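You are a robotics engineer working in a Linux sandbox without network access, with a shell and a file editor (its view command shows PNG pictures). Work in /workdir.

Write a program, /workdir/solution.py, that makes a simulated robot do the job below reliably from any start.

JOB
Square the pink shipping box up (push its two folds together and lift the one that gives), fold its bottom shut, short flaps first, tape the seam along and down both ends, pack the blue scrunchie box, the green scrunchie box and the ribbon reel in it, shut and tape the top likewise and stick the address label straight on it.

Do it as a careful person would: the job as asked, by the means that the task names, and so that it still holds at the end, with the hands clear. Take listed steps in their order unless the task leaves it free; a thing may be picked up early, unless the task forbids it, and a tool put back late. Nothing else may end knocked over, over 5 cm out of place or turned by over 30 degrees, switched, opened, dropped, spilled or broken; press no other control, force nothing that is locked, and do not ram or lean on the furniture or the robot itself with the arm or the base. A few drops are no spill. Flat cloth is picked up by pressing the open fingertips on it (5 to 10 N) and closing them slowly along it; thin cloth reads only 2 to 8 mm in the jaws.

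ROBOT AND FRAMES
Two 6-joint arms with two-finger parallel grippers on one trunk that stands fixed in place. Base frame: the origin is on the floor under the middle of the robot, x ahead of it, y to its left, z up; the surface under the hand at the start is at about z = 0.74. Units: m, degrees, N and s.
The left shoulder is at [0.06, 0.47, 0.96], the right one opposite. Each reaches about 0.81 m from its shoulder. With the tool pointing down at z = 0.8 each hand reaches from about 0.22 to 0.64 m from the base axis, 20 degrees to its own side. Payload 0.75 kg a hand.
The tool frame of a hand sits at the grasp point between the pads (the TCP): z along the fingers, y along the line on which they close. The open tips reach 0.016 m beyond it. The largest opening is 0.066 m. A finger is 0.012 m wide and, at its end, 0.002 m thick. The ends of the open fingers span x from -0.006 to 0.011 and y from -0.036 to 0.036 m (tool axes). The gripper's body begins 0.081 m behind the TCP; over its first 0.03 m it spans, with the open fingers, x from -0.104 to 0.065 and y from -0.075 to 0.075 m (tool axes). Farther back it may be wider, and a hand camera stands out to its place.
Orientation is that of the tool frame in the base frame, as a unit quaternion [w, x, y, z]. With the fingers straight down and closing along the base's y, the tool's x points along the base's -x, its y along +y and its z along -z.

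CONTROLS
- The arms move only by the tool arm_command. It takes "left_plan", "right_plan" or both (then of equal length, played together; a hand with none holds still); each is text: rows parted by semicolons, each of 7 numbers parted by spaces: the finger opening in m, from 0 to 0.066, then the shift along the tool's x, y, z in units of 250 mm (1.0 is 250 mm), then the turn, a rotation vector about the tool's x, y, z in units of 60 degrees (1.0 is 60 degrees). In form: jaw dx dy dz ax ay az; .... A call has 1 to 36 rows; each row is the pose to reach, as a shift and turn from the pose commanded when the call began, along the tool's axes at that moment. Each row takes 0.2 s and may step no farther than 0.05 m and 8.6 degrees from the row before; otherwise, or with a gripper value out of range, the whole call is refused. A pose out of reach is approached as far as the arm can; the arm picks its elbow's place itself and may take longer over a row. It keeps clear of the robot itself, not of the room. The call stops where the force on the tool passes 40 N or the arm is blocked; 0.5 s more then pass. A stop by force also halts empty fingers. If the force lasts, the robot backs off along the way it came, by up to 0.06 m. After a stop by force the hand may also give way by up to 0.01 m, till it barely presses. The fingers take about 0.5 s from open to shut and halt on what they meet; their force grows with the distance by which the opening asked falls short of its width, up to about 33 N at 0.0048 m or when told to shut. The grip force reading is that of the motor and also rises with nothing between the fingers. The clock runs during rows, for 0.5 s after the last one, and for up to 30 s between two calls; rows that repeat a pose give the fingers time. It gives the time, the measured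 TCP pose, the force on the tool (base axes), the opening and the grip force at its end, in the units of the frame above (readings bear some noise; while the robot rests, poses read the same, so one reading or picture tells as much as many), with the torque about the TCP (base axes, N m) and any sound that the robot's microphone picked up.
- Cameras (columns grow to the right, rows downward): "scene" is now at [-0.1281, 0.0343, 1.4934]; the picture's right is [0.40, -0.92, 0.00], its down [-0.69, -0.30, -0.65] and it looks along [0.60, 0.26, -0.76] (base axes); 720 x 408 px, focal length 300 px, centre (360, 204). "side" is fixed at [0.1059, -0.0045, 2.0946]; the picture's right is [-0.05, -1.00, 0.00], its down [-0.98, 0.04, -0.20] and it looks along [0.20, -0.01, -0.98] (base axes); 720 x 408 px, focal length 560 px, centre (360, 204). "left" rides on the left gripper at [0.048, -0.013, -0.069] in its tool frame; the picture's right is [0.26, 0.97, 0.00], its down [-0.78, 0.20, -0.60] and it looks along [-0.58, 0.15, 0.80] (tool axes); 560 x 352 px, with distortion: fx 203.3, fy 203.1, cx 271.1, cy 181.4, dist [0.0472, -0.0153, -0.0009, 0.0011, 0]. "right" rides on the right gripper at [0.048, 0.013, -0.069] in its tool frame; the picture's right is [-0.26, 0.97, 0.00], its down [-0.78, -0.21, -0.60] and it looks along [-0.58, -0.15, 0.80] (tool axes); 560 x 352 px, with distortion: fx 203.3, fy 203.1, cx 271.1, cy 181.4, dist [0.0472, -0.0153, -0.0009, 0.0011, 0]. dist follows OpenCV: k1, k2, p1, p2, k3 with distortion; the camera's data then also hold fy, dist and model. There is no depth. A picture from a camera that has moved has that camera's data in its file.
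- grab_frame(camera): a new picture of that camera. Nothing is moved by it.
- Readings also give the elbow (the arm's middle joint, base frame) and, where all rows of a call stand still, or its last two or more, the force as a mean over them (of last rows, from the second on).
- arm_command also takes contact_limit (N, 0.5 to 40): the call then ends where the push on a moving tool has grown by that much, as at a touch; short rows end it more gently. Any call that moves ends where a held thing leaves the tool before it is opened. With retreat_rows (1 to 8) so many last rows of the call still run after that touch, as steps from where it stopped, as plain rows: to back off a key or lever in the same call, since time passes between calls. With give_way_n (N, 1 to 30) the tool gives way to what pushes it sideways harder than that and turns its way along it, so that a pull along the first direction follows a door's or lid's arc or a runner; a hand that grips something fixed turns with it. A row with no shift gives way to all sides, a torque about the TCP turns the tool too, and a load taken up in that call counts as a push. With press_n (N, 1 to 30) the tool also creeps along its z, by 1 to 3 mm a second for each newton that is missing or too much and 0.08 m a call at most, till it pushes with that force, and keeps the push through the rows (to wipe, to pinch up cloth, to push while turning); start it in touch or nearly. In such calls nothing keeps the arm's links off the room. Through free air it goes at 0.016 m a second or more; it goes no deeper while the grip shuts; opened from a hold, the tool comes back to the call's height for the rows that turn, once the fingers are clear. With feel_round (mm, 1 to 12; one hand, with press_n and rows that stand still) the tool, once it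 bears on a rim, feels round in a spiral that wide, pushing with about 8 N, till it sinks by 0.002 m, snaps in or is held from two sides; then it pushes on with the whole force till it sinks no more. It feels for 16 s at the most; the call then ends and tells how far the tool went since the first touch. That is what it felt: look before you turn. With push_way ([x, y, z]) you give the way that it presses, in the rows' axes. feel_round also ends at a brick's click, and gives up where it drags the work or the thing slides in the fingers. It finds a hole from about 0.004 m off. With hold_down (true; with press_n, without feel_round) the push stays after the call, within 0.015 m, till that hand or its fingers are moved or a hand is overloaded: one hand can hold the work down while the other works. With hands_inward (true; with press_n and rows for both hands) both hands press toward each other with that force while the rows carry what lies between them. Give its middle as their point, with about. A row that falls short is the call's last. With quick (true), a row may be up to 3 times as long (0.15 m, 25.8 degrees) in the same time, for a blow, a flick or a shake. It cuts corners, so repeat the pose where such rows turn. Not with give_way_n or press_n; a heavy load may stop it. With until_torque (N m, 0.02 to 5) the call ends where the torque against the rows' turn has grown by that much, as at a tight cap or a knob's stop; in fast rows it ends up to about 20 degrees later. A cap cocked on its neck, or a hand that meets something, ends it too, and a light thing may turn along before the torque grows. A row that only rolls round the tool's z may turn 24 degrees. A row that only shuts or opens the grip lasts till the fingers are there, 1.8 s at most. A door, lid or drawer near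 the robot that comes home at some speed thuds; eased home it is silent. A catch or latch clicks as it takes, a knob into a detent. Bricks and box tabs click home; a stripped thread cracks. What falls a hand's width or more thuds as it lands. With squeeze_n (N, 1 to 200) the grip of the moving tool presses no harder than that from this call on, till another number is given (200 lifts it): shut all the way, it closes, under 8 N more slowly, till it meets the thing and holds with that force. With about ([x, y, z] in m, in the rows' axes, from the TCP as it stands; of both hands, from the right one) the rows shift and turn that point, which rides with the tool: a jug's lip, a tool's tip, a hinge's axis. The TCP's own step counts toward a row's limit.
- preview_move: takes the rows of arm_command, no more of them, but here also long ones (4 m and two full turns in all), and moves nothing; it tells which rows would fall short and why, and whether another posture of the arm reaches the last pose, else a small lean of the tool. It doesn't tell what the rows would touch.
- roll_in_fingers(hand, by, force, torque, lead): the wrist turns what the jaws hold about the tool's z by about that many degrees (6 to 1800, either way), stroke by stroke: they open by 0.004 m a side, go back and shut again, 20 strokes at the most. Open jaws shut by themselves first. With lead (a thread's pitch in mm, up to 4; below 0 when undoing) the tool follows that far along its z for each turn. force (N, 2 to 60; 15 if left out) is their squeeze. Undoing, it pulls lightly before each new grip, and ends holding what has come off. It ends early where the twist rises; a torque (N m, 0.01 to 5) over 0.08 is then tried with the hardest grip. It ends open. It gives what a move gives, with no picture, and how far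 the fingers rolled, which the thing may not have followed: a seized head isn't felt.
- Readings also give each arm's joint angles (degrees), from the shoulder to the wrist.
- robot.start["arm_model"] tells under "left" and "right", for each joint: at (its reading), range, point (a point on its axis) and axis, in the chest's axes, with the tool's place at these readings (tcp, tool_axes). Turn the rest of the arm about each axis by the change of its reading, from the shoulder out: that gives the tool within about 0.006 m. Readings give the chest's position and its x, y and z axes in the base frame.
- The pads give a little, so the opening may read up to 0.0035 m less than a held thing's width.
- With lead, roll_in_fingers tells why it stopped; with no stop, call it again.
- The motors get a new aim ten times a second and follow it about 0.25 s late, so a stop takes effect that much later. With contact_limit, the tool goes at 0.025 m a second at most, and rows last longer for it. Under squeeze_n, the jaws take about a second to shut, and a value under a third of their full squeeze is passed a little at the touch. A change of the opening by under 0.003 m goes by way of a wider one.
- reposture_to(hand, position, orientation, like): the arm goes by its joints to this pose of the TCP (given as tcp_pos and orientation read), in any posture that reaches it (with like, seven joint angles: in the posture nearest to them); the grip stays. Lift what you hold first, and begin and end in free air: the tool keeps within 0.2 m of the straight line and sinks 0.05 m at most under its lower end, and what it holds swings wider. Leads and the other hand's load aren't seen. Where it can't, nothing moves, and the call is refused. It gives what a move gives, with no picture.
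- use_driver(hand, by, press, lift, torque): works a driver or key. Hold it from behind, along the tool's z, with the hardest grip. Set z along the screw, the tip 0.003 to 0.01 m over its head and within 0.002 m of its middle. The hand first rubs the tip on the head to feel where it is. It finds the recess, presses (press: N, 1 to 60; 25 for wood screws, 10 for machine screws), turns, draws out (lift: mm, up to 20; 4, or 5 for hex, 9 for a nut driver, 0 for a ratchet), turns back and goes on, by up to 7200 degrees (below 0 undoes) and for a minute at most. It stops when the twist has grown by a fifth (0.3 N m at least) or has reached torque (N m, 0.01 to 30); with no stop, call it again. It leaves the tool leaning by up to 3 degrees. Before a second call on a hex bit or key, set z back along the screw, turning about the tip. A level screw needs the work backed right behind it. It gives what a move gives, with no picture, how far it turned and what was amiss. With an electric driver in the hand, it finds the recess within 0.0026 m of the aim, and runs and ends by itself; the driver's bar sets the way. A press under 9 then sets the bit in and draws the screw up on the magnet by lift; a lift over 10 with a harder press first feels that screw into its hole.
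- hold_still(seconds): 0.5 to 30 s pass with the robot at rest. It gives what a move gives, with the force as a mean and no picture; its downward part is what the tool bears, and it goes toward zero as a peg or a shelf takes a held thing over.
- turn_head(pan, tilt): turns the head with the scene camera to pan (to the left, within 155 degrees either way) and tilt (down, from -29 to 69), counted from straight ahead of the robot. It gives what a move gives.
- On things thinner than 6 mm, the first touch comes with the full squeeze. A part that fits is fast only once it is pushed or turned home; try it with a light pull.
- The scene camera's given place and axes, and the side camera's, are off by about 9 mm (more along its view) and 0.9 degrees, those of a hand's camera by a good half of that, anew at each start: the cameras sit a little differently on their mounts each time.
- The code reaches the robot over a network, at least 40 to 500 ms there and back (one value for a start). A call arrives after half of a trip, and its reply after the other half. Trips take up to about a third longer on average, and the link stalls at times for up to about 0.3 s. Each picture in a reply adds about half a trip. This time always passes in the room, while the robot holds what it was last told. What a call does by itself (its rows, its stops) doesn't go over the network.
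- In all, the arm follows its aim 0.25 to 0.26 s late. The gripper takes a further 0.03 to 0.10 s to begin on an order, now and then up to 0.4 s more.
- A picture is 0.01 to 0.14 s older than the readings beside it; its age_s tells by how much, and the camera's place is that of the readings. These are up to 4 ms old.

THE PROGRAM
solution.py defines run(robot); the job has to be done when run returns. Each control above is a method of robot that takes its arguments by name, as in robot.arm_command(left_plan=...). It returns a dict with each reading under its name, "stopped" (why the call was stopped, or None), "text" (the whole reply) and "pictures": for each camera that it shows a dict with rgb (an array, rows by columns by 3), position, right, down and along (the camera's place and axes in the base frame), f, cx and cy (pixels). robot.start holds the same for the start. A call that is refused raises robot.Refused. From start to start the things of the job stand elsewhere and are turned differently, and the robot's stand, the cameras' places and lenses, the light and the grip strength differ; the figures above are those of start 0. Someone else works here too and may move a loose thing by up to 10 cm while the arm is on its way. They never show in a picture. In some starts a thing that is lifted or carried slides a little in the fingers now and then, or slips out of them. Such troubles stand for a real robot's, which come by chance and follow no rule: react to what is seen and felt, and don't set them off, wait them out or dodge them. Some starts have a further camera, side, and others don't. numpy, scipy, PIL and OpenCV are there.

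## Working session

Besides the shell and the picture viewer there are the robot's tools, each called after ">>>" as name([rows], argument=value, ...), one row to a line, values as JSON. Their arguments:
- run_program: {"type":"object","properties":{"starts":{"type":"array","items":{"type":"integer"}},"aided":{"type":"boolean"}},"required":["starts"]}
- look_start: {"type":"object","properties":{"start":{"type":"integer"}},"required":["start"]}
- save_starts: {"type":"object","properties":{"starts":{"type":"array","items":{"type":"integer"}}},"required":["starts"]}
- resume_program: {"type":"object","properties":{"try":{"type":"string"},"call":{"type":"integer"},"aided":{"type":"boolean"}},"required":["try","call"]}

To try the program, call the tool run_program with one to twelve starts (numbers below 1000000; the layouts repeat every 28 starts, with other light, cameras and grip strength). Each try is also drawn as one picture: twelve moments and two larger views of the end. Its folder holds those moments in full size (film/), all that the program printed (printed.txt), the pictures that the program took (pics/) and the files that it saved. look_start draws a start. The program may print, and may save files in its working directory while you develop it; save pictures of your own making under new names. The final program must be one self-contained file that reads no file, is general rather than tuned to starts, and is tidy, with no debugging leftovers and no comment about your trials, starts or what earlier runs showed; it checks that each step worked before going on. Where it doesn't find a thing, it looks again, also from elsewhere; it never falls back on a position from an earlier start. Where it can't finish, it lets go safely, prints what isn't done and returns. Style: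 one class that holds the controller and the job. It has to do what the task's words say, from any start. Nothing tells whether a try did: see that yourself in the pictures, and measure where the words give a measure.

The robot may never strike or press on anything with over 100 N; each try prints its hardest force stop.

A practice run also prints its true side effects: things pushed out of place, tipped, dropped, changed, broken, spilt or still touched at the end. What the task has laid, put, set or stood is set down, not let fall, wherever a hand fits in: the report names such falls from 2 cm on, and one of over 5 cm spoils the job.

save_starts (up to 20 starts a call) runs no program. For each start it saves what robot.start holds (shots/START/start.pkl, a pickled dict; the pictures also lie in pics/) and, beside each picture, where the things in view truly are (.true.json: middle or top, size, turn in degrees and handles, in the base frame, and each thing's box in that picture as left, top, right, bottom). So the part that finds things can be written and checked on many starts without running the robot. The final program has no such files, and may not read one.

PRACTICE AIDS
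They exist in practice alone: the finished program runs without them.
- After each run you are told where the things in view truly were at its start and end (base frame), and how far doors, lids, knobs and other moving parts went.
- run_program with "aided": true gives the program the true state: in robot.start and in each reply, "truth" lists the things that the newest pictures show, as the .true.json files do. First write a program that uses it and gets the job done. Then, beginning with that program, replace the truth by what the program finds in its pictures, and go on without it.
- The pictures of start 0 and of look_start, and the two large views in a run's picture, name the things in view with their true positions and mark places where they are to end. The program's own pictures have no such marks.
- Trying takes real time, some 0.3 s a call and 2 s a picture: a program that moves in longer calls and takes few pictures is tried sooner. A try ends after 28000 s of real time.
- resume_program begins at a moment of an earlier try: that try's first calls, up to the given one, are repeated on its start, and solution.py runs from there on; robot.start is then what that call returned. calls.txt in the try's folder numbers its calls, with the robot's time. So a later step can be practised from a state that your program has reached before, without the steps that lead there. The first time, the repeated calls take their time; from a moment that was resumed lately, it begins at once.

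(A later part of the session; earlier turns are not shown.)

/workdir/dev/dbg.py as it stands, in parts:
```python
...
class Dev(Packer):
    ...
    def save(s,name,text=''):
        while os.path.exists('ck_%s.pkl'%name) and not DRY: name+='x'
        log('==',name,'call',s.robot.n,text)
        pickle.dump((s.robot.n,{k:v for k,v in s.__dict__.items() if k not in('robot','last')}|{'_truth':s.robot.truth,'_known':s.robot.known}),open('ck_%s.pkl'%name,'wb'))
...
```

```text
truly, parts that move: pink shipping box left bottom flap turns from 90 (shut) to 0 (open) degrees: 0 at the start, -0.9 to 137.5 on the way, 89.7 at the end; pink shipping box front bottom flap turns from 90 (shut) to 0 (open) degrees: 0 at the start, -2.3 to 90.3 on the way, 90 at the end; pink shipping box left wall turns from 90 (shut) to 0 (open) degrees: 2 at the start, 2 to 135 on the way, 90 at the end; pink shipping box left top flap turns from 90 (shut) to 0 (open) degrees: 0 at the start, -0.6 to 129.3 on the way, 87.3 at the end; pink shipping box back bottom flap turns from 90 (shut) to 0 (open) degrees: 0 at the start, -10.7 to 90.3 on the way, 90 at the end; pink shipping box front top flap turns from 90 (shut) to 0 (open) degrees: 0 at the start, -1.3 to 90 on the way, 52.7 at the end; pink shipping box back wall turns from 90 (shut) to 0 (open) degrees: 178 at the start, 45 to 178 on the way, 90 at the end; pink shipping box back top flap turns from 90 (shut) to 0 (open) degrees: 0 at the start, -1.6 to 90 on the way, 52.8 at the end
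Try 1: the box has fallen flat again.
Try 2: the flat box's fold does not give.
Try 1: the fingers missed the tape gun's handle.
Try 2: cannot find the gun.
Try 3: cannot find the gun.
Try 4: cannot find the gun.
Try 1: cannot find the gun.
Try 1: the fingers missed the tape gun's handle.
Try 2: cannot find the gun.
Try 3: cannot find the gun.
Try 4: cannot find the gun.
Try 2: cannot find the gun.
Try 1: cannot find the gun.
Try 2: cannot find the gun.
Try 3: cannot find the gun.
Try 4: cannot find the gun.
Try 3: cannot find the gun.
Try 1: the fingers missed the tape gun's handle.
Try 2: cannot find the gun.
Try 3: cannot find the gun.
Try 4: cannot find the gun.
Try 4: cannot find the gun.
Stopped, as cannot find the gun. Not done: taping its top, labelling it.

start 333: the program ran to its end; ended at 833 s after 334 calls; force stops 0; side effects: none; picture: runs/098_start333/film.png
truly, at the start (base frame, m): pink shipping box middle [0.451, -0.167, 0.742], turned -81.0 degrees; scrunchie box middle [0.283, 0.133, 0.757], turned 127.0 degrees; pink shipping box inside top [0.41, -0.173, 0.818], turned -81.0 degrees; scrunchie box middle [0.425, 0.105, 0.757], turned -77.0 degrees; ribbon reel middle [0.289, -0.02, 0.753], turned -6.0 degrees; address label middle [0.543, 0.122, 0.816], turned -57.0 degrees; pink shipping box front bottom flap middle [0.366, -0.18, 0.742], turned to 0.0 degrees (shut 90.0, open 0.0); pink shipping box left bottom flap middle [0.365, -0.15, 0.748], turned to 0.0 degrees (shut 90.0, open 0.0); pink shipping box back bottom flap middle [0.389, -0.328, 0.751], turned to 0.0 degrees (shut 90.0, open 0.0); pink shipping box left wall middle [0.447, -0.137, 0.748], turned to 2.0 degrees (shut 90.0, open 0.0); pink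 shipping box back wall middle [0.474, -0.315, 0.751], turned to 178.0 degrees (shut 90.0, open 0.0); pink shipping box left top flap middle [0.528, -0.124, 0.748], turned to 0.0 degrees (shut 90.0, open 0.0); pink shipping box front top flap middle [0.537, -0.154, 0.742], turned to 0.0 degrees (shut 90.0, open 0.0); label feeder middle [0.588, 0.15, 0.777], turned -57.0 degrees; pink shipping box back top flap middle [0.56, -0.302, 0.751], turned to 0.0 degrees (shut 90.0, open 0.0); red tape gun middle [0.408, -0.514, 0.769], turned 13.0 degrees
truly, at the end (base frame, m): pink shipping box middle [0.417, -0.162, 0.79], turned -65.0 degrees; scrunchie box middle [0.377, -0.232, 0.764], turned -155.0 degrees; pink shipping box inside top [0.347, -0.194, 0.748], turned -65.0 degrees; scrunchie box middle [0.349, -0.158, 0.764], turned 23.0 degrees; ribbon reel middle [0.376, -0.181, 0.794], turned 83.0 degrees; address label middle [0.32, -0.203, 0.84], turned -153.0 degrees; pink shipping box right top flap middle [0.375, -0.26, 0.834], turned to 90.0 degrees (shut 90.0, open 0.0); pink shipping box back top flap middle [0.314, -0.215, 0.838], turned to 90.3 degrees (shut 90.0, open 0.0); pink shipping box right wall middle [0.393, -0.294, 0.79], turned to 87.9 degrees (shut 90.0, open 0.0); pink shipping box back wall middle [0.279, -0.231, 0.79], turned to 92.1 degrees (shut 90.0, open 0.0); pink shipping box front top flap middle [0.382, -0.178, 0.838], turned to 90.2 degrees (shut 90.0, open 0.0); red tape gun middle [0.41, -0.515, 0.769], turned 14.0 degrees; yellow rag middle [0.494, 0.558, 0.863], its own corners [[0.404, 0.63, 0.863], [0.422, 0.473, 0.863], [0.578, 0.488, 0.866], [0.561, 0.644, 0.863]], 100% lying open; pink shipping box left top flap middle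 [0.32, -0.134, 0.834], turned to 90.0 degrees (shut 90.0, open 0.0); pink shipping box back bottom flap middle [0.314, -0.215, 0.742], turned to 90.0 degrees (shut 90.0, open 0.0); pink shipping box left wall middle [0.303, -0.1, 0.79], turned to 87.9 degrees (shut 90.0, open 0.0)
truly, parts that move: pink shipping box front bottom flap turns from 90 (shut) to 0 (open) degrees: 0 at the start, -0.2 to 90.3 on the way, 90 at the end; pink shipping box left bottom flap turns from 90 (shut) to 0 (open) degrees: 0 at the start, -0.1 to 137.5 on the way, 89.7 at the end; pink shipping box back bottom flap turns from 90 (shut) to 0 (open) degrees: 0 at the start, -10.7 to 90.3 on the way, 90 at the end; pink shipping box left wall turns from 90 (shut) to 0 (open) degrees: 2 at the start, 2 to 135 on the way, 87.9 at the end; pink shipping box back wall turns from 90 (shut) to 0 (open) degrees: 178 at the start, 45 to 178 on the way, 92.1 at the end; pink shipping box left top flap turns from 90 (shut) to 0 (open) degrees: 0 at the start, -0.6 to 129.4 on the way, 90 at the end; pink shipping box front top flap turns from 90 (shut) to 0 (open) degrees: 0 at the start, 0 to 90.3 on the way, 90.2 at the end; pink shipping box back top flap turns from 90 (shut) to 0 (open) degrees: 0 at the start, -2.5 to 90.3 on the way, 90.3 at the end
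Try 1: the tape gun did not stay in the right hand, or it met something.
The box is packed, taped and labelled.

start 334: the program ran to its end; ended at 850 s after 348 calls; force stops 1, the hardest at 41 N; side effects: none; picture: runs/098_start334/film.png
truly, at the start (base frame, m): pink shipping box middle [0.379, -0.137, 0.742], turned -64.0 degrees; scrunchie box middle [0.405, 0.109, 0.757], turned -150.0 degrees; pink shipping box inside top [0.341, -0.155, 0.818], turned -64.0 degrees; scrunchie box middle [0.551, -0.059, 0.757], turned -102.0 degrees; ribbon reel middle [0.528, 0.148, 0.753], turned 0.0 degrees; address label middle [0.585, 0.193, 0.816], turned -83.0 degrees; pink shipping box left bottom flap middle [0.292, -0.146, 0.748], turned to 0.0 degrees (shut 90.0, open 0.0); pink shipping box left wall middle [0.366, -0.11, 0.748], turned to 2.0 degrees (shut 90.0, open 0.0); pink shipping box front bottom flap middle [0.301, -0.175, 0.742], turned to 0.0 degrees (shut 90.0, open 0.0); pink shipping box left top flap middle [0.44, -0.074, 0.748], turned to 0.0 degrees (shut 90.0, open 0.0); pink shipping box front top flap middle [0.457, -0.099, 0.742], turned to 0.0 degrees (shut 90.0, open 0.0); pink shipping box back bottom flap middle [0.367, -0.309, 0.751], turned to 0.0 degrees (shut 90.0, open 0.0); pink shipping box back wall middle [0.444, -0.272, 0.751], turned to 178.0 degrees (shut 90.0, open 0.0); label feeder middle [0.638, 0.199, 0.777], turned -83.0 degrees; pink shipping box back top flap middle [0.522, -0.234, 0.751], turned to 0.0 degrees (shut 90.0, open 0.0)
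truly, at the end (base frame, m): pink shipping box middle [0.427, -0.17, 0.79], turned -66.0 degrees; scrunchie box middle [0.39, -0.242, 0.764], turned 27.0 degrees; pink shipping box inside top [0.357, -0.201, 0.748], turned -66.0 degrees; scrunchie box middle [0.36, -0.169, 0.764], turned 20.0 degrees; ribbon reel middle [0.386, -0.194, 0.794], turned 22.0 degrees; address label middle [0.329, -0.216, 0.84], turned -157.0 degrees; pink shipping box right top flap middle [0.384, -0.267, 0.834], turned to 89.9 degrees (shut 90.0, open 0.0); pink shipping box back top flap middle [0.324, -0.222, 0.838], turned to 90.3 degrees (shut 90.0, open 0.0); pink shipping box right wall middle [0.401, -0.302, 0.79], turned to 87.4 degrees (shut 90.0, open 0.0); pink shipping box back wall middle [0.289, -0.238, 0.79], turned to 92.6 degrees (shut 90.0, open 0.0); pink shipping box front top flap middle [0.392, -0.185, 0.838], turned to 90.2 degrees (shut 90.0, open 0.0); pink shipping box left top flap middle [0.332, -0.14, 0.834], turned to 89.9 degrees (shut 90.0, open 0.0); red tape gun middle [0.425, -0.509, 0.769], turned 14.0 degrees; pink shipping box back bottom flap middle [0.324, -0.222, 0.742], turned to 90.0 degrees (shut 90.0, open 0.0); yellow rag middle [0.544, 0.558, 0.863], its own corners [[0.454, 0.63, 0.863], [0.472, 0.473, 0.863], [0.628, 0.488, 0.866], [0.611, 0.644, 0.863]], 100% lying open; pink shipping box left wall middle [0.315, -0.106, 0.79], turned to 87.4 degrees (shut 90.0, open 0.0)
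truly, parts that move: pink shipping box left bottom flap turns from 90 (shut) to 0 (open) degrees: 0 at the start, -0.6 to 134.9 on the way, 89.7 at the end; pink shipping box left wall turns from 90 (shut) to 0 (open) degrees: 2 at the start, 2 to 135 on the way, 87.4 at the end; pink shipping box front bottom flap turns from 90 (shut) to 0 (open) degrees: 0 at the start, -0.8 to 90.3 on the way, 90 at the end; pink shipping box left top flap turns from 90 (shut) to 0 (open) degrees: 0 at the start, -0.6 to 130.3 on the way, 89.9 at the end; pink shipping box front top flap turns from 90 (shut) to 0 (open) degrees: 0 at the start, -0.6 to 90.3 on the way, 90.2 at the end; pink shipping box back bottom flap turns from 90 (shut) to 0 (open) degrees: 0 at the start, -11.8 to 90.3 on the way, 90 at the end; pink shipping box back wall turns from 90 (shut) to 0 (open) degrees: 178 at the start, 45 to 178 on the way, 92.6 at the end; pink shipping box back top flap turns from 90 (shut) to 0 (open) degrees: 0 at the start, -2.5 to 90.3 on the way, 90.3 at the end
Try 1: the box has fallen flat again.
The box is packed, taped and labelled.

start 335: the program ran to its end; ended at 901 s after 329 calls; force stops 0; side effects: none; picture: runs/098_start335/film.png
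truly, at the start (base frame, m): pink shipping box middle [0.448, -0.246, 0.742], turned -94.0 degrees; scrunchie box middle [0.343, 0.133, 0.757], turned -89.0 degrees; pink shipping box inside top [0.406, -0.243, 0.818], turned -94.0 degrees; scrunchie box middle [0.441, -0.047, 0.757], turned 168.0 degrees; ribbon reel middle [0.466, 0.077, 0.753], turned 93.0 degrees; address label middle [0.58, 0.032, 0.816], turned -90.0 degrees; pink shipping box left bottom flap middle [0.367, -0.21, 0.748], turned to 0.0 degrees (shut 90.0, open 0.0); pink shipping box front bottom flap middle [0.362, -0.24, 0.742], turned to 0.0 degrees (shut 90.0, open 0.0); pink shipping box left wall middle [0.45, -0.215, 0.748], turned to 2.0 degrees (shut 90.0, open 0.0); pink shipping box back bottom flap middle [0.352, -0.39, 0.751], turned to 0.0 degrees (shut 90.0, open 0.0); pink shipping box back wall middle [0.438, -0.395, 0.751], turned to 178.0 degrees (shut 90.0, open 0.0); pink shipping box left top flap middle [0.532, -0.221, 0.748], turned to 0.0 degrees (shut 90.0, open 0.0); pink shipping box front top flap middle [0.534, -0.251, 0.742], turned to 0.0 degrees (shut 90.0, open 0.0); pink shipping box back top flap middle [0.524, -0.401, 0.751], turned to 0.0 degrees (shut 90.0, open 0.0); label feeder middle [0.633, 0.032, 0.777], turned -90.0 degrees; shipping box leaflet middle [0.766, -0.288, 0.873], turned -90.0 degrees
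truly, at the end (base frame, m): pink shipping box middle [0.421, -0.162, 0.79], turned -64.0 degrees; scrunchie box middle [0.387, -0.231, 0.764], turned 26.0 degrees; scrunchie box middle [0.351, -0.159, 0.764], turned -157.0 degrees; ribbon reel middle [0.378, -0.183, 0.794], turned -162.0 degrees; address label middle [0.323, -0.209, 0.84], turned -155.0 degrees; pink shipping box right top flap middle [0.382, -0.259, 0.834], turned to 89.9 degrees (shut 90.0, open 0.0); pink shipping box back top flap middle [0.319, -0.215, 0.838], turned to 90.3 degrees (shut 90.0, open 0.0); pink shipping box right wall middle [0.399, -0.293, 0.79], turned to 88.6 degrees (shut 90.0, open 0.0); pink shipping box back wall middle [0.284, -0.232, 0.79], turned to 91.4 degrees (shut 90.0, open 0.0); pink shipping box front top flap middle [0.387, -0.178, 0.838], turned to 90.2 degrees (shut 90.0, open 0.0); yellow rag middle [0.544, 0.458, 0.863], its own corners [[0.454, 0.53, 0.863], [0.472, 0.373, 0.863], [0.628, 0.388, 0.866], [0.611, 0.544, 0.863]], 100% lying open; pink shipping box left top flap middle [0.324, -0.135, 0.834], turned to 89.9 degrees (shut 90.0, open 0.0); pink shipping box back bottom flap middle [0.319, -0.215, 0.742], turned to 90.0 degrees (shut 90.0, open 0.0); red tape gun middle [0.443, -0.619, 0.769], turned 11.0 degrees; pink shipping box left wall middle [0.306, -0.101, 0.79], turned to 88.6 degrees (shut 90.0, open 0.0); pink shipping box front bottom flap middle [0.387, -0.178, 0.742], turned to 90.0 degrees (shut 90.0, open 0.0)
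truly, parts that move: pink shipping box left bottom flap turns from 90 (shut) to 0 (open) degrees: 0 at the start, -0.3 to 140.4 on the way, 89.7 at the end; pink shipping box front bottom flap turns from 90 (shut) to 0 (open) degrees: 0 at the start, -0.4 to 90.3 on the way, 90 at the end; pink shipping box left wall turns from 90 (shut) to 0 (open) degrees: 2 at the start, 2 to 135 on the way, 88.6 at the end; pink shipping box back bottom flap turns from 90 (shut) to 0 (open) degrees: 0 at the start, -10.8 to 90.3 on the way, 90 at the end; pink shipping box back wall turns from 90 (shut) to 0 (open) degrees: 178 at the start, 45 to 178 on the way, 91.4 at the end; pink shipping box left top flap turns from 90 (shut) to 0 (open) degrees: 0 at the start, -0.6 to 128.6 on the way, 89.9 at the end; pink shipping box front top flap turns from 90 (shut) to 0 (open) degrees: 0 at the start, -1 to 90.3 on the way, 90.2 at the end; pink shipping box back top flap turns from 90 (shut) to 0 (open) degrees: 0 at the start, -1.2 to 90.3 on the way, 90.3 at the end
The box is packed, taped and labelled.

start 336: the program ran to its end; ended at 932 s after 374 calls; force stops 0; side effects: none; picture: runs/098_start336/film.png
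truly, at the start (base frame, m): pink shipping box middle [0.386, -0.09, 0.742], turned -88.0 degrees; scrunchie box middle [0.313, 0.212, 0.757], turned 85.0 degrees; pink shipping box inside top [0.344, -0.091, 0.818], turned -88.0 degrees; scrunchie box middle [0.499, 0.237, 0.757], turned 128.0 degrees; ribbon reel middle [0.44, 0.104, 0.753], turned -57.0 degrees; address label middle [0.59, 0.163, 0.816], turned -96.0 degrees; pink shipping box left bottom flap middle [0.302, -0.063, 0.748], turned to 0.0 degrees (shut 90.0, open 0.0); pink shipping box front bottom flap middle [0.299, -0.093, 0.742], turned to 0.0 degrees (shut 90.0, open 0.0); pink shipping box left wall middle [0.385, -0.06, 0.748], turned to 2.0 degrees (shut 90.0, open 0.0); pink shipping box back bottom flap middle [0.305, -0.243, 0.751], turned to 0.0 degrees (shut 90.0, open 0.0); pink shipping box back wall middle [0.391, -0.239, 0.751], turned to 178.0 degrees (shut 90.0, open 0.0); pink shipping box left top flap middle [0.467, -0.057, 0.748], turned to 0.0 degrees (shut 90.0, open 0.0); label feeder middle [0.643, 0.157, 0.777], turned -96.0 degrees; pink shipping box front top flap middle [0.472, -0.087, 0.742], turned to 0.0 degrees (shut 90.0, open 0.0); pink shipping box back top flap middle [0.477, -0.236, 0.751], turned to 0.0 degrees (shut 90.0, open 0.0); red tape gun middle [0.424, -0.445, 0.769], turned 8.0 degrees
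truly, at the end (base frame, m): pink shipping box middle [0.418, -0.17, 0.79], turned -67.0 degrees; scrunchie box middle [0.383, -0.235, 0.764], turned -157.0 degrees; pink shipping box inside top [0.348, -0.201, 0.748], turned -67.0 degrees; scrunchie box middle [0.356, -0.166, 0.764], turned -159.0 degrees; address label middle [0.32, -0.216, 0.84], turned -158.0 degrees; pink shipping box right top flap middle [0.375, -0.267, 0.834], turned to 89.9 degrees (shut 90.0, open 0.0); pink shipping box back top flap middle [0.315, -0.221, 0.838], turned to 90.2 degrees (shut 90.0, open 0.0); pink shipping box right wall middle [0.391, -0.301, 0.79], turned to 87.8 degrees (shut 90.0, open 0.0); pink shipping box back wall middle [0.279, -0.236, 0.79], turned to 92.2 degrees (shut 90.0, open 0.0); pink shipping box front top flap middle [0.383, -0.185, 0.838], turned to 90.2 degrees (shut 90.0, open 0.0); red tape gun middle [0.425, -0.442, 0.769], turned 9.0 degrees; pink shipping box left top flap middle [0.323, -0.139, 0.834], turned to 89.9 degrees (shut 90.0, open 0.0); pink shipping box back bottom flap middle [0.315, -0.221, 0.742], turned to 90.0 degrees (shut 90.0, open 0.0); pink shipping box left wall middle [0.307, -0.105, 0.79], turned to 87.8 degrees (shut 90.0, open 0.0); pink shipping box front bottom flap middle [0.383, -0.185, 0.742], turned to 90.0 degrees (shut 90.0, open 0.0); yellow rag middle [0.544, 0.608, 0.863], its own corners [[0.454, 0.68, 0.863], [0.472, 0.523, 0.863], [0.628, 0.538, 0.866], [0.611, 0.694, 0.863]], 100% lying open
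truly, parts that move: pink shipping box left bottom flap turns from 90 (shut) to 0 (open) degrees: 0 at the start, 0 to 138.2 on the way, 89.7 at the end; pink shipping box front bottom flap turns from 90 (shut) to 0 (open) degrees: 0 at the start, -0.9 to 90.3 on the way, 90 at the end; pink shipping box left wall turns from 90 (shut) to 0 (open) degrees: 2 at the start, 2 to 135 on the way, 87.8 at the end; pink shipping box back bottom flap turns from 90 (shut) to 0 (open) degrees: 0 at the start, -10.4 to 90.3 on the way, 90 at the end; pink shipping box back wall turns from 90 (shut) to 0 (open) degrees: 178 at the start, 45 to 178 on the way, 92.2 at the end; pink shipping box left top flap turns from 90 (shut) to 0 (open) degrees: 0 at the start, -0.6 to 127.9 on the way, 89.9 at the end; pink shipping box front top flap turns from 90 (shut) to 0 (open) degrees: 0 at the start, -0.4 to 90.3 on the way, 90.2 at the end; pink shipping box back top flap turns from 90 (shut) to 0 (open) degrees: 0 at the start, -2 to 90.3 on the way, 90.2 at the end
Try 1: the tape gun did not stay in the right hand, or it met something.
Try 1: no tape is seen on the left end.
Try 1: the tape gun did not stay in the right hand, or it met something.
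The box is packed, taped and labelled.

start 338: the program ran to its end; ended at 916 s after 354 calls; force stops 0; side effects: none; picture: runs/098_start338/film.png
truly, at the start (base frame, m): pink shipping box middle [0.406, -0.26, 0.742], turned -112.0 degrees; scrunchie box middle [0.311, 0.069, 0.757], turned 95.0 degrees; pink shipping box inside top [0.367, -0.244, 0.818], turned -112.0 degrees; scrunchie box middle [0.482, -0.093, 0.757], turned 5.0 degrees; ribbon reel middle [0.419, 0.078, 0.753], turned 59.0 degrees; address label middle [0.508, 0.072, 0.816], turned -115.0 degrees; pink shipping box back wall middle [0.349, -0.399, 0.751], turned to 178.0 degrees (shut 90.0, open 0.0); pink shipping box back top flap middle [0.429, -0.431, 0.751], turned to 0.0 degrees (shut 90.0, open 0.0); pink shipping box left wall middle [0.417, -0.232, 0.748], turned to 2.0 degrees (shut 90.0, open 0.0); pink shipping box front top flap middle [0.486, -0.292, 0.742], turned to 0.0 degrees (shut 90.0, open 0.0); pink shipping box left top flap middle [0.493, -0.263, 0.748], turned to 0.0 degrees (shut 90.0, open 0.0); pink shipping box back bottom flap middle [0.269, -0.366, 0.751], turned to 0.0 degrees (shut 90.0, open 0.0); pink shipping box front bottom flap middle [0.326, -0.227, 0.742], turned to 0.0 degrees (shut 90.0, open 0.0); pink shipping box left bottom flap middle [0.341, -0.201, 0.748], turned to 0.0 degrees (shut 90.0, open 0.0); red tape gun middle [0.426, -0.597, 0.769], turned 11.0 degrees; label feeder middle [0.556, 0.05, 0.777], turned -115.0 degrees
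truly, at the end (base frame, m): pink shipping box middle [0.426, -0.175, 0.79], turned -65.0 degrees; scrunchie box middle [0.396, -0.242, 0.764], turned -155.0 degrees; pink shipping box inside top [0.357, -0.207, 0.748], turned -65.0 degrees; scrunchie box middle [0.36, -0.177, 0.764], turned -154.0 degrees; ribbon reel middle [0.386, -0.196, 0.794], turned 144.0 degrees; address label middle [0.328, -0.221, 0.84], turned -156.0 degrees; pink shipping box right top flap middle [0.385, -0.272, 0.834], turned to 90.0 degrees (shut 90.0, open 0.0); pink shipping box back top flap middle [0.323, -0.227, 0.838], turned to 90.3 degrees (shut 90.0, open 0.0); pink shipping box right wall middle [0.402, -0.306, 0.79], turned to 88.3 degrees (shut 90.0, open 0.0); pink shipping box back wall middle [0.289, -0.243, 0.79], turned to 91.7 degrees (shut 90.0, open 0.0); pink shipping box front top flap middle [0.392, -0.191, 0.838], turned to 90.3 degrees (shut 90.0, open 0.0); yellow rag middle [0.543, 0.458, 0.863], its own corners [[0.454, 0.53, 0.863], [0.472, 0.373, 0.863], [0.628, 0.388, 0.866], [0.611, 0.544, 0.863]], 100% lying open; pink shipping box left top flap middle [0.33, -0.146, 0.834], turned to 90.0 degrees (shut 90.0, open 0.0); pink shipping box back bottom flap middle [0.323, -0.227, 0.742], turned to 90.0 degrees (shut 90.0, open 0.0); red tape gun middle [0.431, -0.592, 0.769], turned 12.0 degrees; pink shipping box left wall middle [0.313, -0.112, 0.79], turned to 88.3 degrees (shut 90.0, open 0.0)
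truly, parts that move: pink shipping box back wall turns from 90 (shut) to 0 (open) degrees: 178 at the start, 45 to 178 on the way, 91.7 at the end; pink shipping box back top flap turns from 90 (shut) to 0 (open) degrees: 0 at the start, -2.2 to 90.3 on the way, 90.3 at the end; pink shipping box left wall turns from 90 (shut) to 0 (open) degrees: 2 at the start, 2 to 135 on the way, 88.3 at the end; pink shipping box front top flap turns from 90 (shut) to 0 (open) degrees: 0 at the start, -0.2 to 90.3 on the way, 90.3 at the end; pink shipping box left top flap turns from 90 (shut) to 0 (open) degrees: 0 at the start, -0.6 to 121.9 on the way, 90 at the end; pink shipping box back bottom flap turns from 90 (shut) to 0 (open) degrees: 0 at the start, -11.4 to 90.3 on the way, 90 at the end; pink shipping box front bottom flap turns from 90 (shut) to 0 (open) degrees: 0 at the start, -0.5 to 90.3 on the way, 90 at the end; pink shipping box left bottom flap turns from 90 (shut) to 0 (open) degrees: 0 at the start, -0.2 to 138.8 on the way, 89.7 at the end
The box is packed, taped and labelled.

start 341: the program ran to its end; ended at 850 s after 347 calls; force stops 0; side effects: none; picture: runs/098_start341/film.png
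truly, at the start (base frame, m): pink shipping box middle [0.412, -0.174, 0.742], turned -72.0 degrees; scrunchie box middle [0.404, 0.184, 0.757], turned 80.0 degrees; pink shipping box inside top [0.372, -0.187, 0.818], turned -72.0 degrees; scrunchie box middle [0.483, 0.021, 0.757], turned -16.0 degrees; ribbon reel middle [0.491, 0.134, 0.753], turned 165.0 degrees; address label middle [0.586, 0.101, 0.816], turned -91.0 degrees; pink shipping box left bottom flap middle [0.324, -0.17, 0.748], turned to 0.0 degrees (shut 90.0, open 0.0); pink shipping box left wall middle [0.403, -0.145, 0.748], turned to 2.0 degrees (shut 90.0, open 0.0); pink shipping box front bottom flap middle [0.33, -0.2, 0.742], turned to 0.0 degrees (shut 90.0, open 0.0); pink shipping box left top flap middle [0.481, -0.12, 0.748], turned to 0.0 degrees (shut 90.0, open 0.0); pink shipping box back bottom flap middle [0.376, -0.343, 0.751], turned to 0.0 degrees (shut 90.0, open 0.0); pink shipping box front top flap middle [0.494, -0.147, 0.742], turned to 0.0 degrees (shut 90.0, open 0.0); pink shipping box back wall middle [0.458, -0.316, 0.751], turned to 178.0 degrees (shut 90.0, open 0.0); pink shipping box back top flap middle [0.54, -0.29, 0.751], turned to 0.0 degrees (shut 90.0, open 0.0); red tape gun middle [0.507, -0.498, 0.769], turned 4.0 degrees; label feeder middle [0.639, 0.1, 0.777], turned -91.0 degrees
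truly, at the end (base frame, m): pink shipping box middle [0.416, -0.174, 0.79], turned -68.0 degrees; scrunchie box middle [0.382, -0.237, 0.764], turned -159.0 degrees; pink shipping box inside top [0.345, -0.203, 0.748], turned -68.0 degrees; scrunchie box middle [0.356, -0.174, 0.763], turned 21.0 degrees; ribbon reel middle [0.384, -0.192, 0.794], turned -135.0 degrees; address label middle [0.315, -0.214, 0.84], turned -158.0 degrees; pink shipping box right top flap middle [0.37, -0.269, 0.834], turned to 89.9 degrees (shut 90.0, open 0.0); pink shipping box back top flap middle [0.311, -0.221, 0.838], turned to 90.3 degrees (shut 90.0, open 0.0); pink shipping box right wall middle [0.385, -0.304, 0.79], turned to 88.3 degrees (shut 90.0, open 0.0); pink shipping box back wall middle [0.275, -0.235, 0.79], turned to 91.7 degrees (shut 90.0, open 0.0); pink shipping box front top flap middle [0.381, -0.188, 0.838], turned to 90.2 degrees (shut 90.0, open 0.0); pink shipping box left top flap middle [0.321, -0.141, 0.834], turned to 89.9 degrees (shut 90.0, open 0.0); pink shipping box back bottom flap middle [0.311, -0.221, 0.742], turned to 90.0 degrees (shut 90.0, open 0.0); red tape gun middle [0.507, -0.498, 0.769], turned 4.0 degrees; pink shipping box front bottom flap middle [0.381, -0.188, 0.742], turned to 90.0 degrees (shut 90.0, open 0.0); pink shipping box left wall middle [0.306, -0.105, 0.79], turned to 88.3 degrees (shut 90.0, open 0.0)
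truly, parts that move: pink shipping box left bottom flap turns from 90 (shut) to 0 (open) degrees: 0 at the start, -0.6 to 133.9 on the way, 89.7 at the end; pink shipping box left wall turns from 90 (shut) to 0 (open) degrees: 2 at the start, 2 to 135 on the way, 88.3 at the end; pink shipping box front bottom flap turns from 90 (shut) to 0 (open) degrees: 0 at the start, -1 to 90.3 on the way, 90 at the end; pink shipping box left top flap turns from 90 (shut) to 0 (open) degrees: 0 at the start, -0.5 to 128.1 on the way, 89.9 at the end; pink shipping box back bottom flap turns from 90 (shut) to 0 (open) degrees: 0 at the start, -10.8 to 90.3 on the way, 90 at the end; pink shipping box front top flap turns from 90 (shut) to 0 (open) degrees: 0 at the start, -0.7 to 90.3 on the way, 90.2 at the end; pink shipping box back wall turns from 90 (shut) to 0 (open) degrees: 178 at the start, 45 to 178 on the way, 91.7 at the end; pink shipping box back top flap turns from 90 (shut) to 0 (open) degrees: 0 at the start, -1.1 to 90.3 on the way, 90.3 at the end
Try 1: the label does not come off its feeder.
The box is packed, taped and labelled.

start 343: the program ran to its end; ended at 823 s after 335 calls; force stops 0; side effects: none; picture: runs/098_start343/film.png
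truly, at the start (base frame, m): scrunchie box middle [0.411, 0.084, 0.757], turned 122.0 degrees; pink shipping box inside top [0.255, -0.14, 0.818], turned -57.0 degrees; scrunchie box middle [0.391, 0.217, 0.757], turned 23.0 degrees; ribbon reel middle [0.492, -0.051, 0.753], turned -53.0 degrees; address label middle [0.537, 0.215, 0.816], turned -115.0 degrees; pink shipping box left wall middle [0.273, -0.091, 0.748], turned to 2.0 degrees (shut 90.0, open 0.0); pink shipping box back wall middle [0.373, -0.242, 0.751], turned to 178.0 degrees (shut 90.0, open 0.0); pink shipping box left top flap middle [0.342, -0.046, 0.748], turned to 0.0 degrees (shut 90.0, open 0.0); pink shipping box front top flap middle [0.362, -0.069, 0.742], turned to 0.0 degrees (shut 90.0, open 0.0); pink shipping box left bottom flap middle [0.205, -0.137, 0.748], turned to 0.0 degrees (shut 90.0, open 0.0); pink shipping box front bottom flap middle [0.218, -0.164, 0.742], turned to 0.0 degrees (shut 90.0, open 0.0); pink shipping box back top flap middle [0.445, -0.194, 0.751], turned to 0.0 degrees (shut 90.0, open 0.0); label feeder middle [0.585, 0.193, 0.777], turned -115.0 degrees; pink shipping box back bottom flap middle [0.301, -0.289, 0.751], turned to 0.0 degrees (shut 90.0, open 0.0); red tape gun middle [0.383, -0.422, 0.769], turned 8.0 degrees; shipping box leaflet middle [0.7, -0.174, 0.873], turned -92.0 degrees
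truly, at the end (base frame, m): pink shipping box middle [0.424, -0.166, 0.79], turned -67.0 degrees; scrunchie box middle [0.386, -0.23, 0.764], turned -156.0 degrees; pink shipping box inside top [0.354, -0.197, 0.748], turned -67.0 degrees; scrunchie box middle [0.357, -0.165, 0.764], turned 23.0 degrees; ribbon reel middle [0.381, -0.187, 0.794], turned -30.0 degrees; address label middle [0.323, -0.21, 0.84], turned -156.0 degrees; pink shipping box right top flap middle [0.381, -0.259, 0.834], turned to 89.9 degrees (shut 90.0, open 0.0); pink shipping box back top flap middle [0.318, -0.212, 0.838], turned to 90.2 degrees (shut 90.0, open 0.0); pink shipping box right wall middle [0.396, -0.294, 0.79], turned to 90.1 degrees (shut 90.0, open 0.0); red tape gun middle [0.386, -0.422, 0.769], turned 5.0 degrees; pink shipping box back wall middle [0.283, -0.227, 0.79], turned to 89.9 degrees (shut 90.0, open 0.0); pink shipping box front top flap middle [0.389, -0.181, 0.838], turned to 90.2 degrees (shut 90.0, open 0.0); pink shipping box left top flap middle [0.326, -0.134, 0.834], turned to 89.9 degrees (shut 90.0, open 0.0); yellow rag middle [0.494, 0.608, 0.863], its own corners [[0.404, 0.68, 0.863], [0.422, 0.523, 0.863], [0.578, 0.538, 0.866], [0.561, 0.694, 0.863]], 100% lying open; pink shipping box back bottom flap middle [0.318, -0.212, 0.742], turned to 90.0 degrees (shut 90.0, open 0.0); small gear middle [0.317, -0.672, 0.762], turned -90.0 degrees
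truly, parts that move: pink shipping box left wall turns from 90 (shut) to 0 (open) degrees: 2 at the start, 2 to 135 on the way, 90.1 at the end; pink shipping box back wall turns from 90 (shut) to 0 (open) degrees: 178 at the start, 45 to 178 on the way, 89.9 at the end; pink shipping box left top flap turns from 90 (shut) to 0 (open) degrees: 0 at the start, -1 to 128.4 on the way, 89.9 at the end; pink shipping box front top flap turns from 90 (shut) to 0 (open) degrees: 0 at the start, -0.6 to 90.3 on the way, 90.2 at the end; pink shipping box left bottom flap turns from 90 (shut) to 0 (open) degrees: 0 at the start, -0.4 to 134.4 on the way, 89.7 at the end; pink shipping box front bottom flap turns from 90 (shut) to 0 (open) degrees: 0 at the start, -1 to 90.3 on the way, 90 at the end; pink shipping box back top flap turns from 90 (shut) to 0 (open) degrees: 0 at the start, -1.3 to 90.3 on the way, 90.2 at the end; pink shipping box back bottom flap turns from 90 (shut) to 0 (open) degrees: 0 at the start, -16.4 to 90.3 on the way, 90 at the end
The box is packed, taped and labelled.

start 347: the program ran to its end; ended at 1220 s after 484 calls; force stops 0; side effects: none; picture: runs/098_start347/film.png
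truly, at the start (base frame, m): pink shipping box middle [0.421, -0.162, 0.742], turned -90.0 degrees; scrunchie box middle [0.285, 0.004, 0.757], turned -149.0 degrees; pink shipping box inside top [0.379, -0.162, 0.818], turned -90.0 degrees; scrunchie box middle [0.295, 0.177, 0.757], turned -127.0 degrees; ribbon reel middle [0.416, 0.067, 0.753], turned 90.0 degrees; address label middle [0.555, 0.15, 0.816], turned -98.0 degrees; pink shipping box left bottom flap middle [0.338, -0.132, 0.748], turned to 0.0 degrees (shut 90.0, open 0.0); pink shipping box left wall middle [0.421, -0.132, 0.748], turned to 2.0 degrees (shut 90.0, open 0.0); pink shipping box front bottom flap middle [0.334, -0.162, 0.742], turned to 0.0 degrees (shut 90.0, open 0.0); pink shipping box back wall middle [0.421, -0.312, 0.751], turned to 178.0 degrees (shut 90.0, open 0.0); pink shipping box back bottom flap middle [0.334, -0.312, 0.751], turned to 0.0 degrees (shut 90.0, open 0.0); pink shipping box left top flap middle [0.503, -0.132, 0.748], turned to 0.0 degrees (shut 90.0, open 0.0); pink shipping box front top flap middle [0.507, -0.163, 0.742], turned to 0.0 degrees (shut 90.0, open 0.0); pink shipping box back top flap middle [0.507, -0.312, 0.751], turned to 0.0 degrees (shut 90.0, open 0.0); shipping box leaflet middle [0.697, -0.204, 0.873], turned -86.0 degrees; label feeder middle [0.608, 0.142, 0.777], turned -98.0 degrees
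truly, at the end (base frame, m): pink shipping box middle [0.418, -0.156, 0.79], turned -61.0 degrees; scrunchie box middle [0.385, -0.225, 0.764], turned 32.0 degrees; pink shipping box inside top [0.351, -0.193, 0.748], turned -61.0 degrees; scrunchie box middle [0.349, -0.166, 0.764], turned 30.0 degrees; ribbon reel middle [0.378, -0.182, 0.794], turned 180.0 degrees; address label middle [0.327, -0.21, 0.84], turned -149.0 degrees; pink shipping box right top flap middle [0.385, -0.256, 0.834], turned to 90.0 degrees (shut 90.0, open 0.0); pink shipping box back top flap middle [0.32, -0.217, 0.838], turned to 90.3 degrees (shut 90.0, open 0.0); pink shipping box back wall middle [0.287, -0.235, 0.79], turned to 92.0 degrees (shut 90.0, open 0.0); pink shipping box right wall middle [0.405, -0.289, 0.79], turned to 88.0 degrees (shut 90.0, open 0.0); red tape gun middle [0.362, -0.495, 0.769], turned 16.0 degrees; pink shipping box front top flap middle [0.385, -0.175, 0.838], turned to 90.2 degrees (shut 90.0, open 0.0); yellow rag middle [0.494, 0.558, 0.863], its own corners [[0.404, 0.63, 0.863], [0.422, 0.473, 0.863], [0.578, 0.488, 0.866], [0.561, 0.644, 0.863]], 100% lying open; pink shipping box left top flap middle [0.32, -0.135, 0.834], turned to 90.0 degrees (shut 90.0, open 0.0); pink shipping box back bottom flap middle [0.32, -0.217, 0.742], turned to 90.0 degrees (shut 90.0, open 0.0); pink shipping box left wall middle [0.3, -0.102, 0.79], turned to 88.0 degrees (shut 90.0, open 0.0)
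truly, parts that move: pink shipping box left bottom flap turns from 90 (shut) to 0 (open) degrees: 0 at the start, -0.7 to 132.2 on the way, 89.7 at the end; pink shipping box left wall turns from 90 (shut) to 0 (open) degrees: 2 at the start, 2 to 135 on the way, 88 at the end; pink shipping box front bottom flap turns from 90 (shut) to 0 (open) degrees: 0 at the start, -0.4 to 90.3 on the way, 90 at the end; pink shipping box back wall turns from 90 (shut) to 0 (open) degrees: 178 at the start, 45 to 178 on the way, 92 at the end; pink shipping box back bottom flap turns from 90 (shut) to 0 (open) degrees: 0 at the start, -10.2 to 90.3 on the way, 90 at the end; pink shipping box left top flap turns from 90 (shut) to 0 (open) degrees: 0 at the start, -1.2 to 126.6 on the way, 90 at the end; pink shipping box front top flap turns from 90 (shut) to 0 (open) degrees: 0 at the start, -0.3 to 90.3 on the way, 90.2 at the end; pink shipping box back top flap turns from 90 (shut) to 0 (open) degrees: 0 at the start, -1.5 to 90.3 on the way, 90.3 at the end
Try 1: the fingers missed the blue box.
Try 1: no tape is seen on the left end.
Try 1: no tape is seen on the left end.
Try 2: no tape is seen on the left end.
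The box is packed, taped and labelled.

start 349: the program ran to its end; ended at 863 s after 340 calls; force stops 0; side effects: none; picture: runs/098_start349/film.png
truly, at the start (base frame, m): pink shipping box middle [0.367, -0.093, 0.742], turned -90.0 degrees; scrunchie box middle [0.29, 0.151, 0.757], turned 171.0 degrees; pink shipping box inside top [0.325, -0.093, 0.818], turned -90.0 degrees; scrunchie box middle [0.343, 0.069, 0.757], turned 11.0 degrees; ribbon reel middle [0.396, 0.235, 0.753], turned -36.0 degrees; address label middle [0.53, 0.182, 0.816], turned -90.0 degrees; pink shipping box left wall middle [0.367, -0.063, 0.748], turned to 2.0 degrees (shut 90.0, open 0.0); pink shipping box left bottom flap middle [0.285, -0.063, 0.748], turned to 0.0 degrees (shut 90.0, open 0.0); pink shipping box front bottom flap middle [0.281, -0.093, 0.742], turned to 0.0 degrees (shut 90.0, open 0.0); pink shipping box left top flap middle [0.449, -0.063, 0.748], turned to 0.0 degrees (shut 90.0, open 0.0); pink shipping box front top flap middle [0.453, -0.093, 0.742], turned to 0.0 degrees (shut 90.0, open 0.0); pink shipping box back wall middle [0.367, -0.243, 0.751], turned to 178.0 degrees (shut 90.0, open 0.0); pink shipping box back bottom flap middle [0.281, -0.243, 0.751], turned to 0.0 degrees (shut 90.0, open 0.0); pink shipping box back top flap middle [0.453, -0.243, 0.751], turned to 0.0 degrees (shut 90.0, open 0.0); label feeder middle [0.583, 0.182, 0.777], turned -90.0 degrees; shipping box leaflet middle [0.716, -0.138, 0.873], turned -90.0 degrees
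truly, at the end (base frame, m): pink shipping box middle [0.417, -0.162, 0.79], turned -67.0 degrees; scrunchie box middle [0.38, -0.229, 0.764], turned -155.0 degrees; pink shipping box inside top [0.346, -0.192, 0.748], turned -67.0 degrees; scrunchie box middle [0.347, -0.164, 0.764], turned -156.0 degrees; ribbon reel middle [0.374, -0.185, 0.794], turned -14.0 degrees; address label middle [0.316, -0.205, 0.84], turned -157.0 degrees; pink shipping box right top flap middle [0.373, -0.258, 0.834], turned to 89.9 degrees (shut 90.0, open 0.0); pink shipping box back top flap middle [0.312, -0.211, 0.838], turned to 90.2 degrees (shut 90.0, open 0.0); pink shipping box right wall middle [0.388, -0.292, 0.79], turned to 88.6 degrees (shut 90.0, open 0.0); pink shipping box back wall middle [0.277, -0.226, 0.79], turned to 91.4 degrees (shut 90.0, open 0.0); pink shipping box front top flap middle [0.382, -0.177, 0.838], turned to 90.2 degrees (shut 90.0, open 0.0); red tape gun middle [0.406, -0.467, 0.769], turned 9.0 degrees; pink shipping box left top flap middle [0.321, -0.13, 0.834], turned to 89.9 degrees (shut 90.0, open 0.0); yellow rag middle [0.494, 0.608, 0.863], its own corners [[0.404, 0.68, 0.863], [0.422, 0.523, 0.863], [0.578, 0.538, 0.866], [0.561, 0.694, 0.863]], 100% lying open; pink shipping box back bottom flap middle [0.312, -0.211, 0.742], turned to 90.0 degrees (shut 90.0, open 0.0); small gear middle [0.317, -0.672, 0.762], turned -90.0 degrees
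truly, parts that move: pink shipping box left wall turns from 90 (shut) to 0 (open) degrees: 2 at the start, 2 to 135 on the way, 88.6 at the end; pink shipping box left bottom flap turns from 90 (shut) to 0 (open) degrees: 0 at the start, -0.5 to 138.8 on the way, 89.7 at the end; pink shipping box front bottom flap turns from 90 (shut) to 0 (open) degrees: 0 at the start, -0.9 to 90.3 on the way, 90 at the end; pink shipping box left top flap turns from 90 (shut) to 0 (open) degrees: 0 at the start, -0.6 to 126.9 on the way, 89.9 at the end; pink shipping box front top flap turns from 90 (shut) to 0 (open) degrees: 0 at the start, 0 to 90.3 on the way, 90.2 at the end; pink shipping box back wall turns from 90 (shut) to 0 (open) degrees: 178 at the start, 45 to 178 on the way, 91.4 at the end; pink shipping box back bottom flap turns from 90 (shut) to 0 (open) degrees: 0 at the start, -9.5 to 90.3 on the way, 90 at the end; pink shipping box back top flap turns from 90 (shut) to 0 (open) degrees: 0 at the start, -2.7 to 90.3 on the way, 90.2 at the end
Try 1: the tape gun did not stay in the right hand, or it met something.
The box is packed, taped and labelled.
```

```bash
cd /workdir; cmp solution.py dev/clean2.py && echo same; ls runs/098_start331 runs/098_start331/film; ls runs/098_start331/pics | grep png | tr '\n' ' '; echo; grep -v "arm_command$\|grab_frame$" runs/098_start331/calls.txt | tr '\n' ';' | cut -c1-2500
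```

```text
same
runs/098_start331:
calls.txt
film
film.png
pics
printed.txt
solution.py

runs/098_start331/film:
00_0s.png
01_92s.png
02_292s.png
03_461s.png
04_622s.png
05_779s.png
06_844s.png
07_875s.png
08_961s.png
09_1000s.png
10_1058s.png
11_1080s.png
000_left.png 000_right.png 000_scene.png 000_side.png 006_scene.png 007_scene.png 010_left.png 012_left.png 015_left.png 018_left.png 020_left.png 023_left.png 025_left.png 030_right.png 033_right.png 035_right.png 038_right.png 041_right.png 043_right.png 046_right.png 048_scene.png 049_scene.png 050_scene.png 053_left.png 066_left.png 067_right.png 069_left.png 070_right.png 073_left.png 074_right.png 089_scene.png 091_scene.png 093_left.png 105_left.png 106_right.png 119_scene.png 121_left.png 122_right.png 134_scene.png 136_scene.png 137_right.png 145_scene.png 147_scene.png 148_left.png 149_right.png 157_scene.png 158_left.png 159_right.png 171_scene.png 177_scene.png 178_right.png 198_right.png 205_scene.png 207_scene.png 212_scene.png 215_scene.png 219_scene.png 233_left.png 234_right.png 236_scene.png 237_scene.png 238_scene.png 240_scene.png 251_scene.png 253_scene.png 255_left.png 261_scene.png 267_left.png 269_scene.png 271_left.png 277_scene.png 283_left.png 285_scene.png 287_left.png 293_scene.png 299_left.png 309_scene.png 315_scene.png 316_right.png 334_scene.png 342_scene.png 344_scene.png 346_right.png 349_right.png 352_scene.png 354_scene.png 356_right.png 359_right.png 362_scene.png 364_scene.png 366_right.png 369_right.png 374_scene.png 384_scene.png 386_scene.png 388_right.png 391_right.png 394_scene.png 396_scene.png 398_right.png 401_right.png 404_scene.png 406_scene.png 408_right.png 411_right.png 416_scene.png 428_scene.png 430_scene.png 432_right.png 435_right.png 438_scene.png 440_scene.png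 442_right.png 445_right.png 448_scene.png 450_scene.png 452_right.png 455_right.png 458_scene.png 460_scene.png 462_right.png 465_right.png 470_scene.png 480_scene.png 482_scene.png 484_right.png 487_right.png 490_scene.png 492_scene.png 494_right.png 497_right.png 500_scene.png 502_scene.png 504_right.png 507_right.png 
1 1.3 s turn_head;2 2.2 s reposture_to;3 3.1 s reposture_to;64 147.6 s hold_still;67 152.5 s reposture_to;68 153.4 s reposture_to;93 203.0 s reposture_to;94 203.9 s reposture_to;105 233.1 s hold_still;127 287.3 s hold_still;136 320.5 s hold_still;141 332.2 s reposture_to;162 379.6 s hold_still;197 470.7 s reposture_to;199 474.2 s reposture_to;270 664.8 s hold_still;294 723.7 s hold_still;
```

View /workdir/runs/098_start331/film.png

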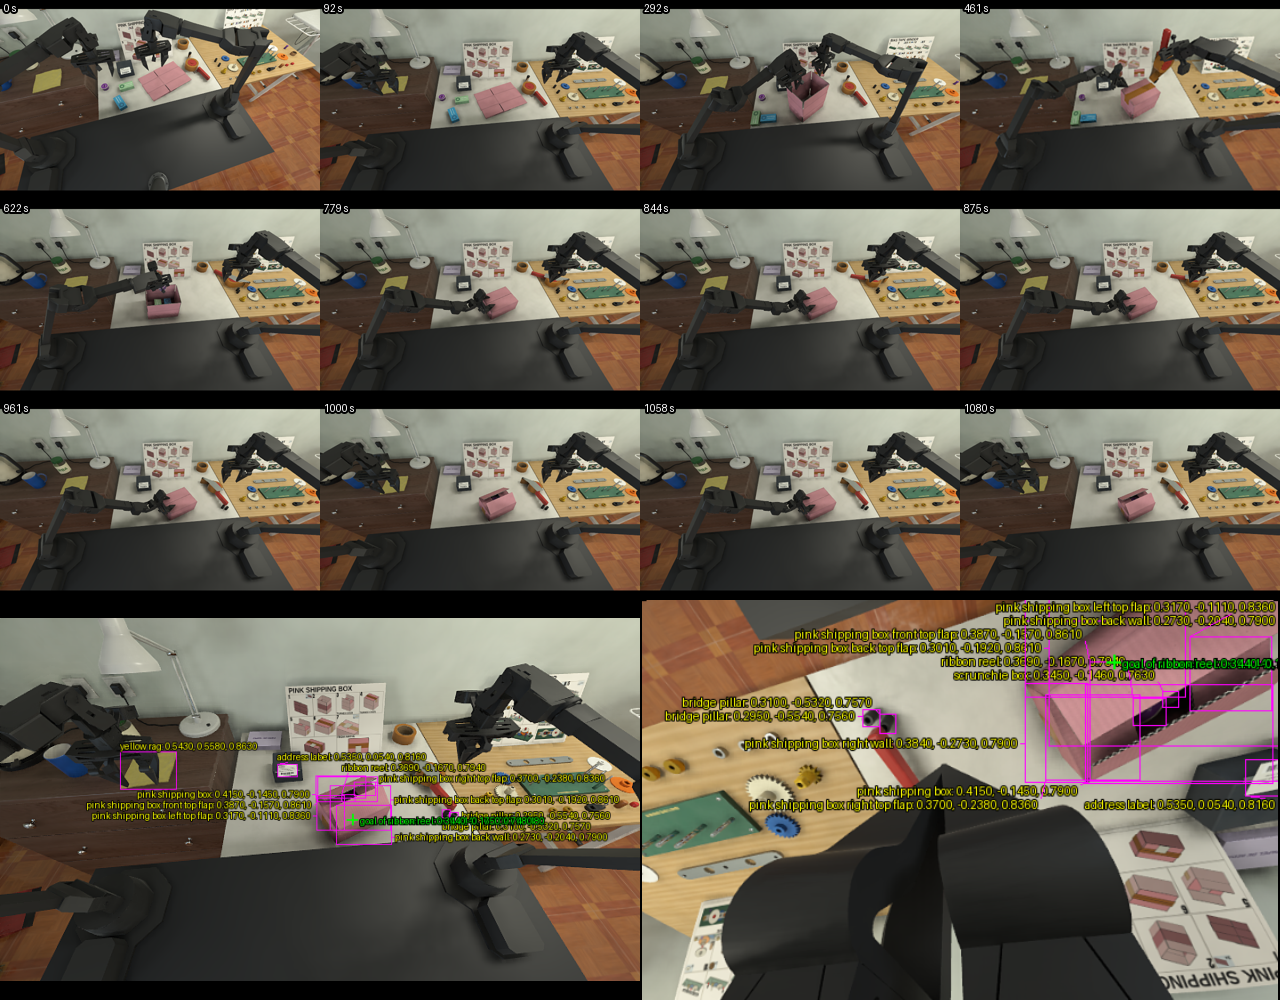

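```bash
cd /workdir; cat dev/mont.py; sed -n 180,215p runs/098_start331/calls.txt | tr '\n' ';'; python3 - <<'E'
from PIL import Image, ImageDraw
d='/workdir/runs/098_start331/'
fs=['pics/177_scene','pics/205_scene','pics/215_scene','pics/219_scene','film/03_461s','pics/236_scene','pics/334_scene','pics/352_scene','pics/500_scene']
W,H=480,360
out=Image.new('RGB',(3*W,3*H))
for k,f in enumerate(fs):
    im=Image.open(d+f+'.png').convert('RGB'); w,h=im.size
    im=im.crop((int(w*.42),0,int(w*.92),int(h*.66))).resize((W,H),Image.LANCZOS)
    ImageDraw.Draw(im).text((3,3),f,fill='yellow')
    out.paste(im,(k%3*W,k//3*H))
out.save('/workdir/tmp/a.png')
E
```

```text
import sys
from PIL import Image, ImageDraw
def mont(fs,out,cols=3,crop=None,size=(480,300)):
    W,H=size; im=Image.new('RGB',(W*cols,H*((len(fs)+cols-1)//cols)))
    for k,f in enumerate(fs):
        a=Image.open(f).convert('RGB')
        if crop and 'scene' in f: a=a.crop(crop)
        a=a.resize((W,H),Image.LANCZOS); ImageDraw.Draw(a).text((3,3),'/'.join(f.split('/')[-3:])[-40:],fill=(255,255,0)); im.paste(a,(k%cols*W,k//cols*H))
    im.save(out)
if __name__=='__main__': mont(sys.argv[1:],'/workdir/tmp/a.png',crop=(200,70,560,295))
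180 421.8 s arm_command;181 422.0 s grab_frame;182 424.8 s arm_command;183 427.7 s arm_command;184 427.8 s grab_frame;185 429.9 s arm_command;186 432.1 s arm_command;187 434.8 s arm_command;188 434.9 s grab_frame;189 442.2 s arm_command;190 447.5 s arm_command;191 450.7 s arm_command;192 457.0 s arm_command;193 461.3 s arm_command;194 463.1 s arm_command;195 468.7 s arm_command;196 469.8 s arm_command;197 470.7 s reposture_to;198 473.3 s arm_command;199 474.2 s reposture_to;200 480.5 s arm_command;201 480.7 s grab_frame;202 480.9 s grab_frame;203 484.9 s arm_command;204 485.1 s grab_frame;205 485.4 s grab_frame;206 485.6 s grab_frame;207 492.6 s arm_command;208 492.8 s grab_frame;209 494.6 s arm_command;210 497.1 s arm_command;211 503.0 s arm_command;212 508.9 s arm_command;213 510.6 s arm_command;214 513.8 s arm_command;215 520.7 s arm_command;
```

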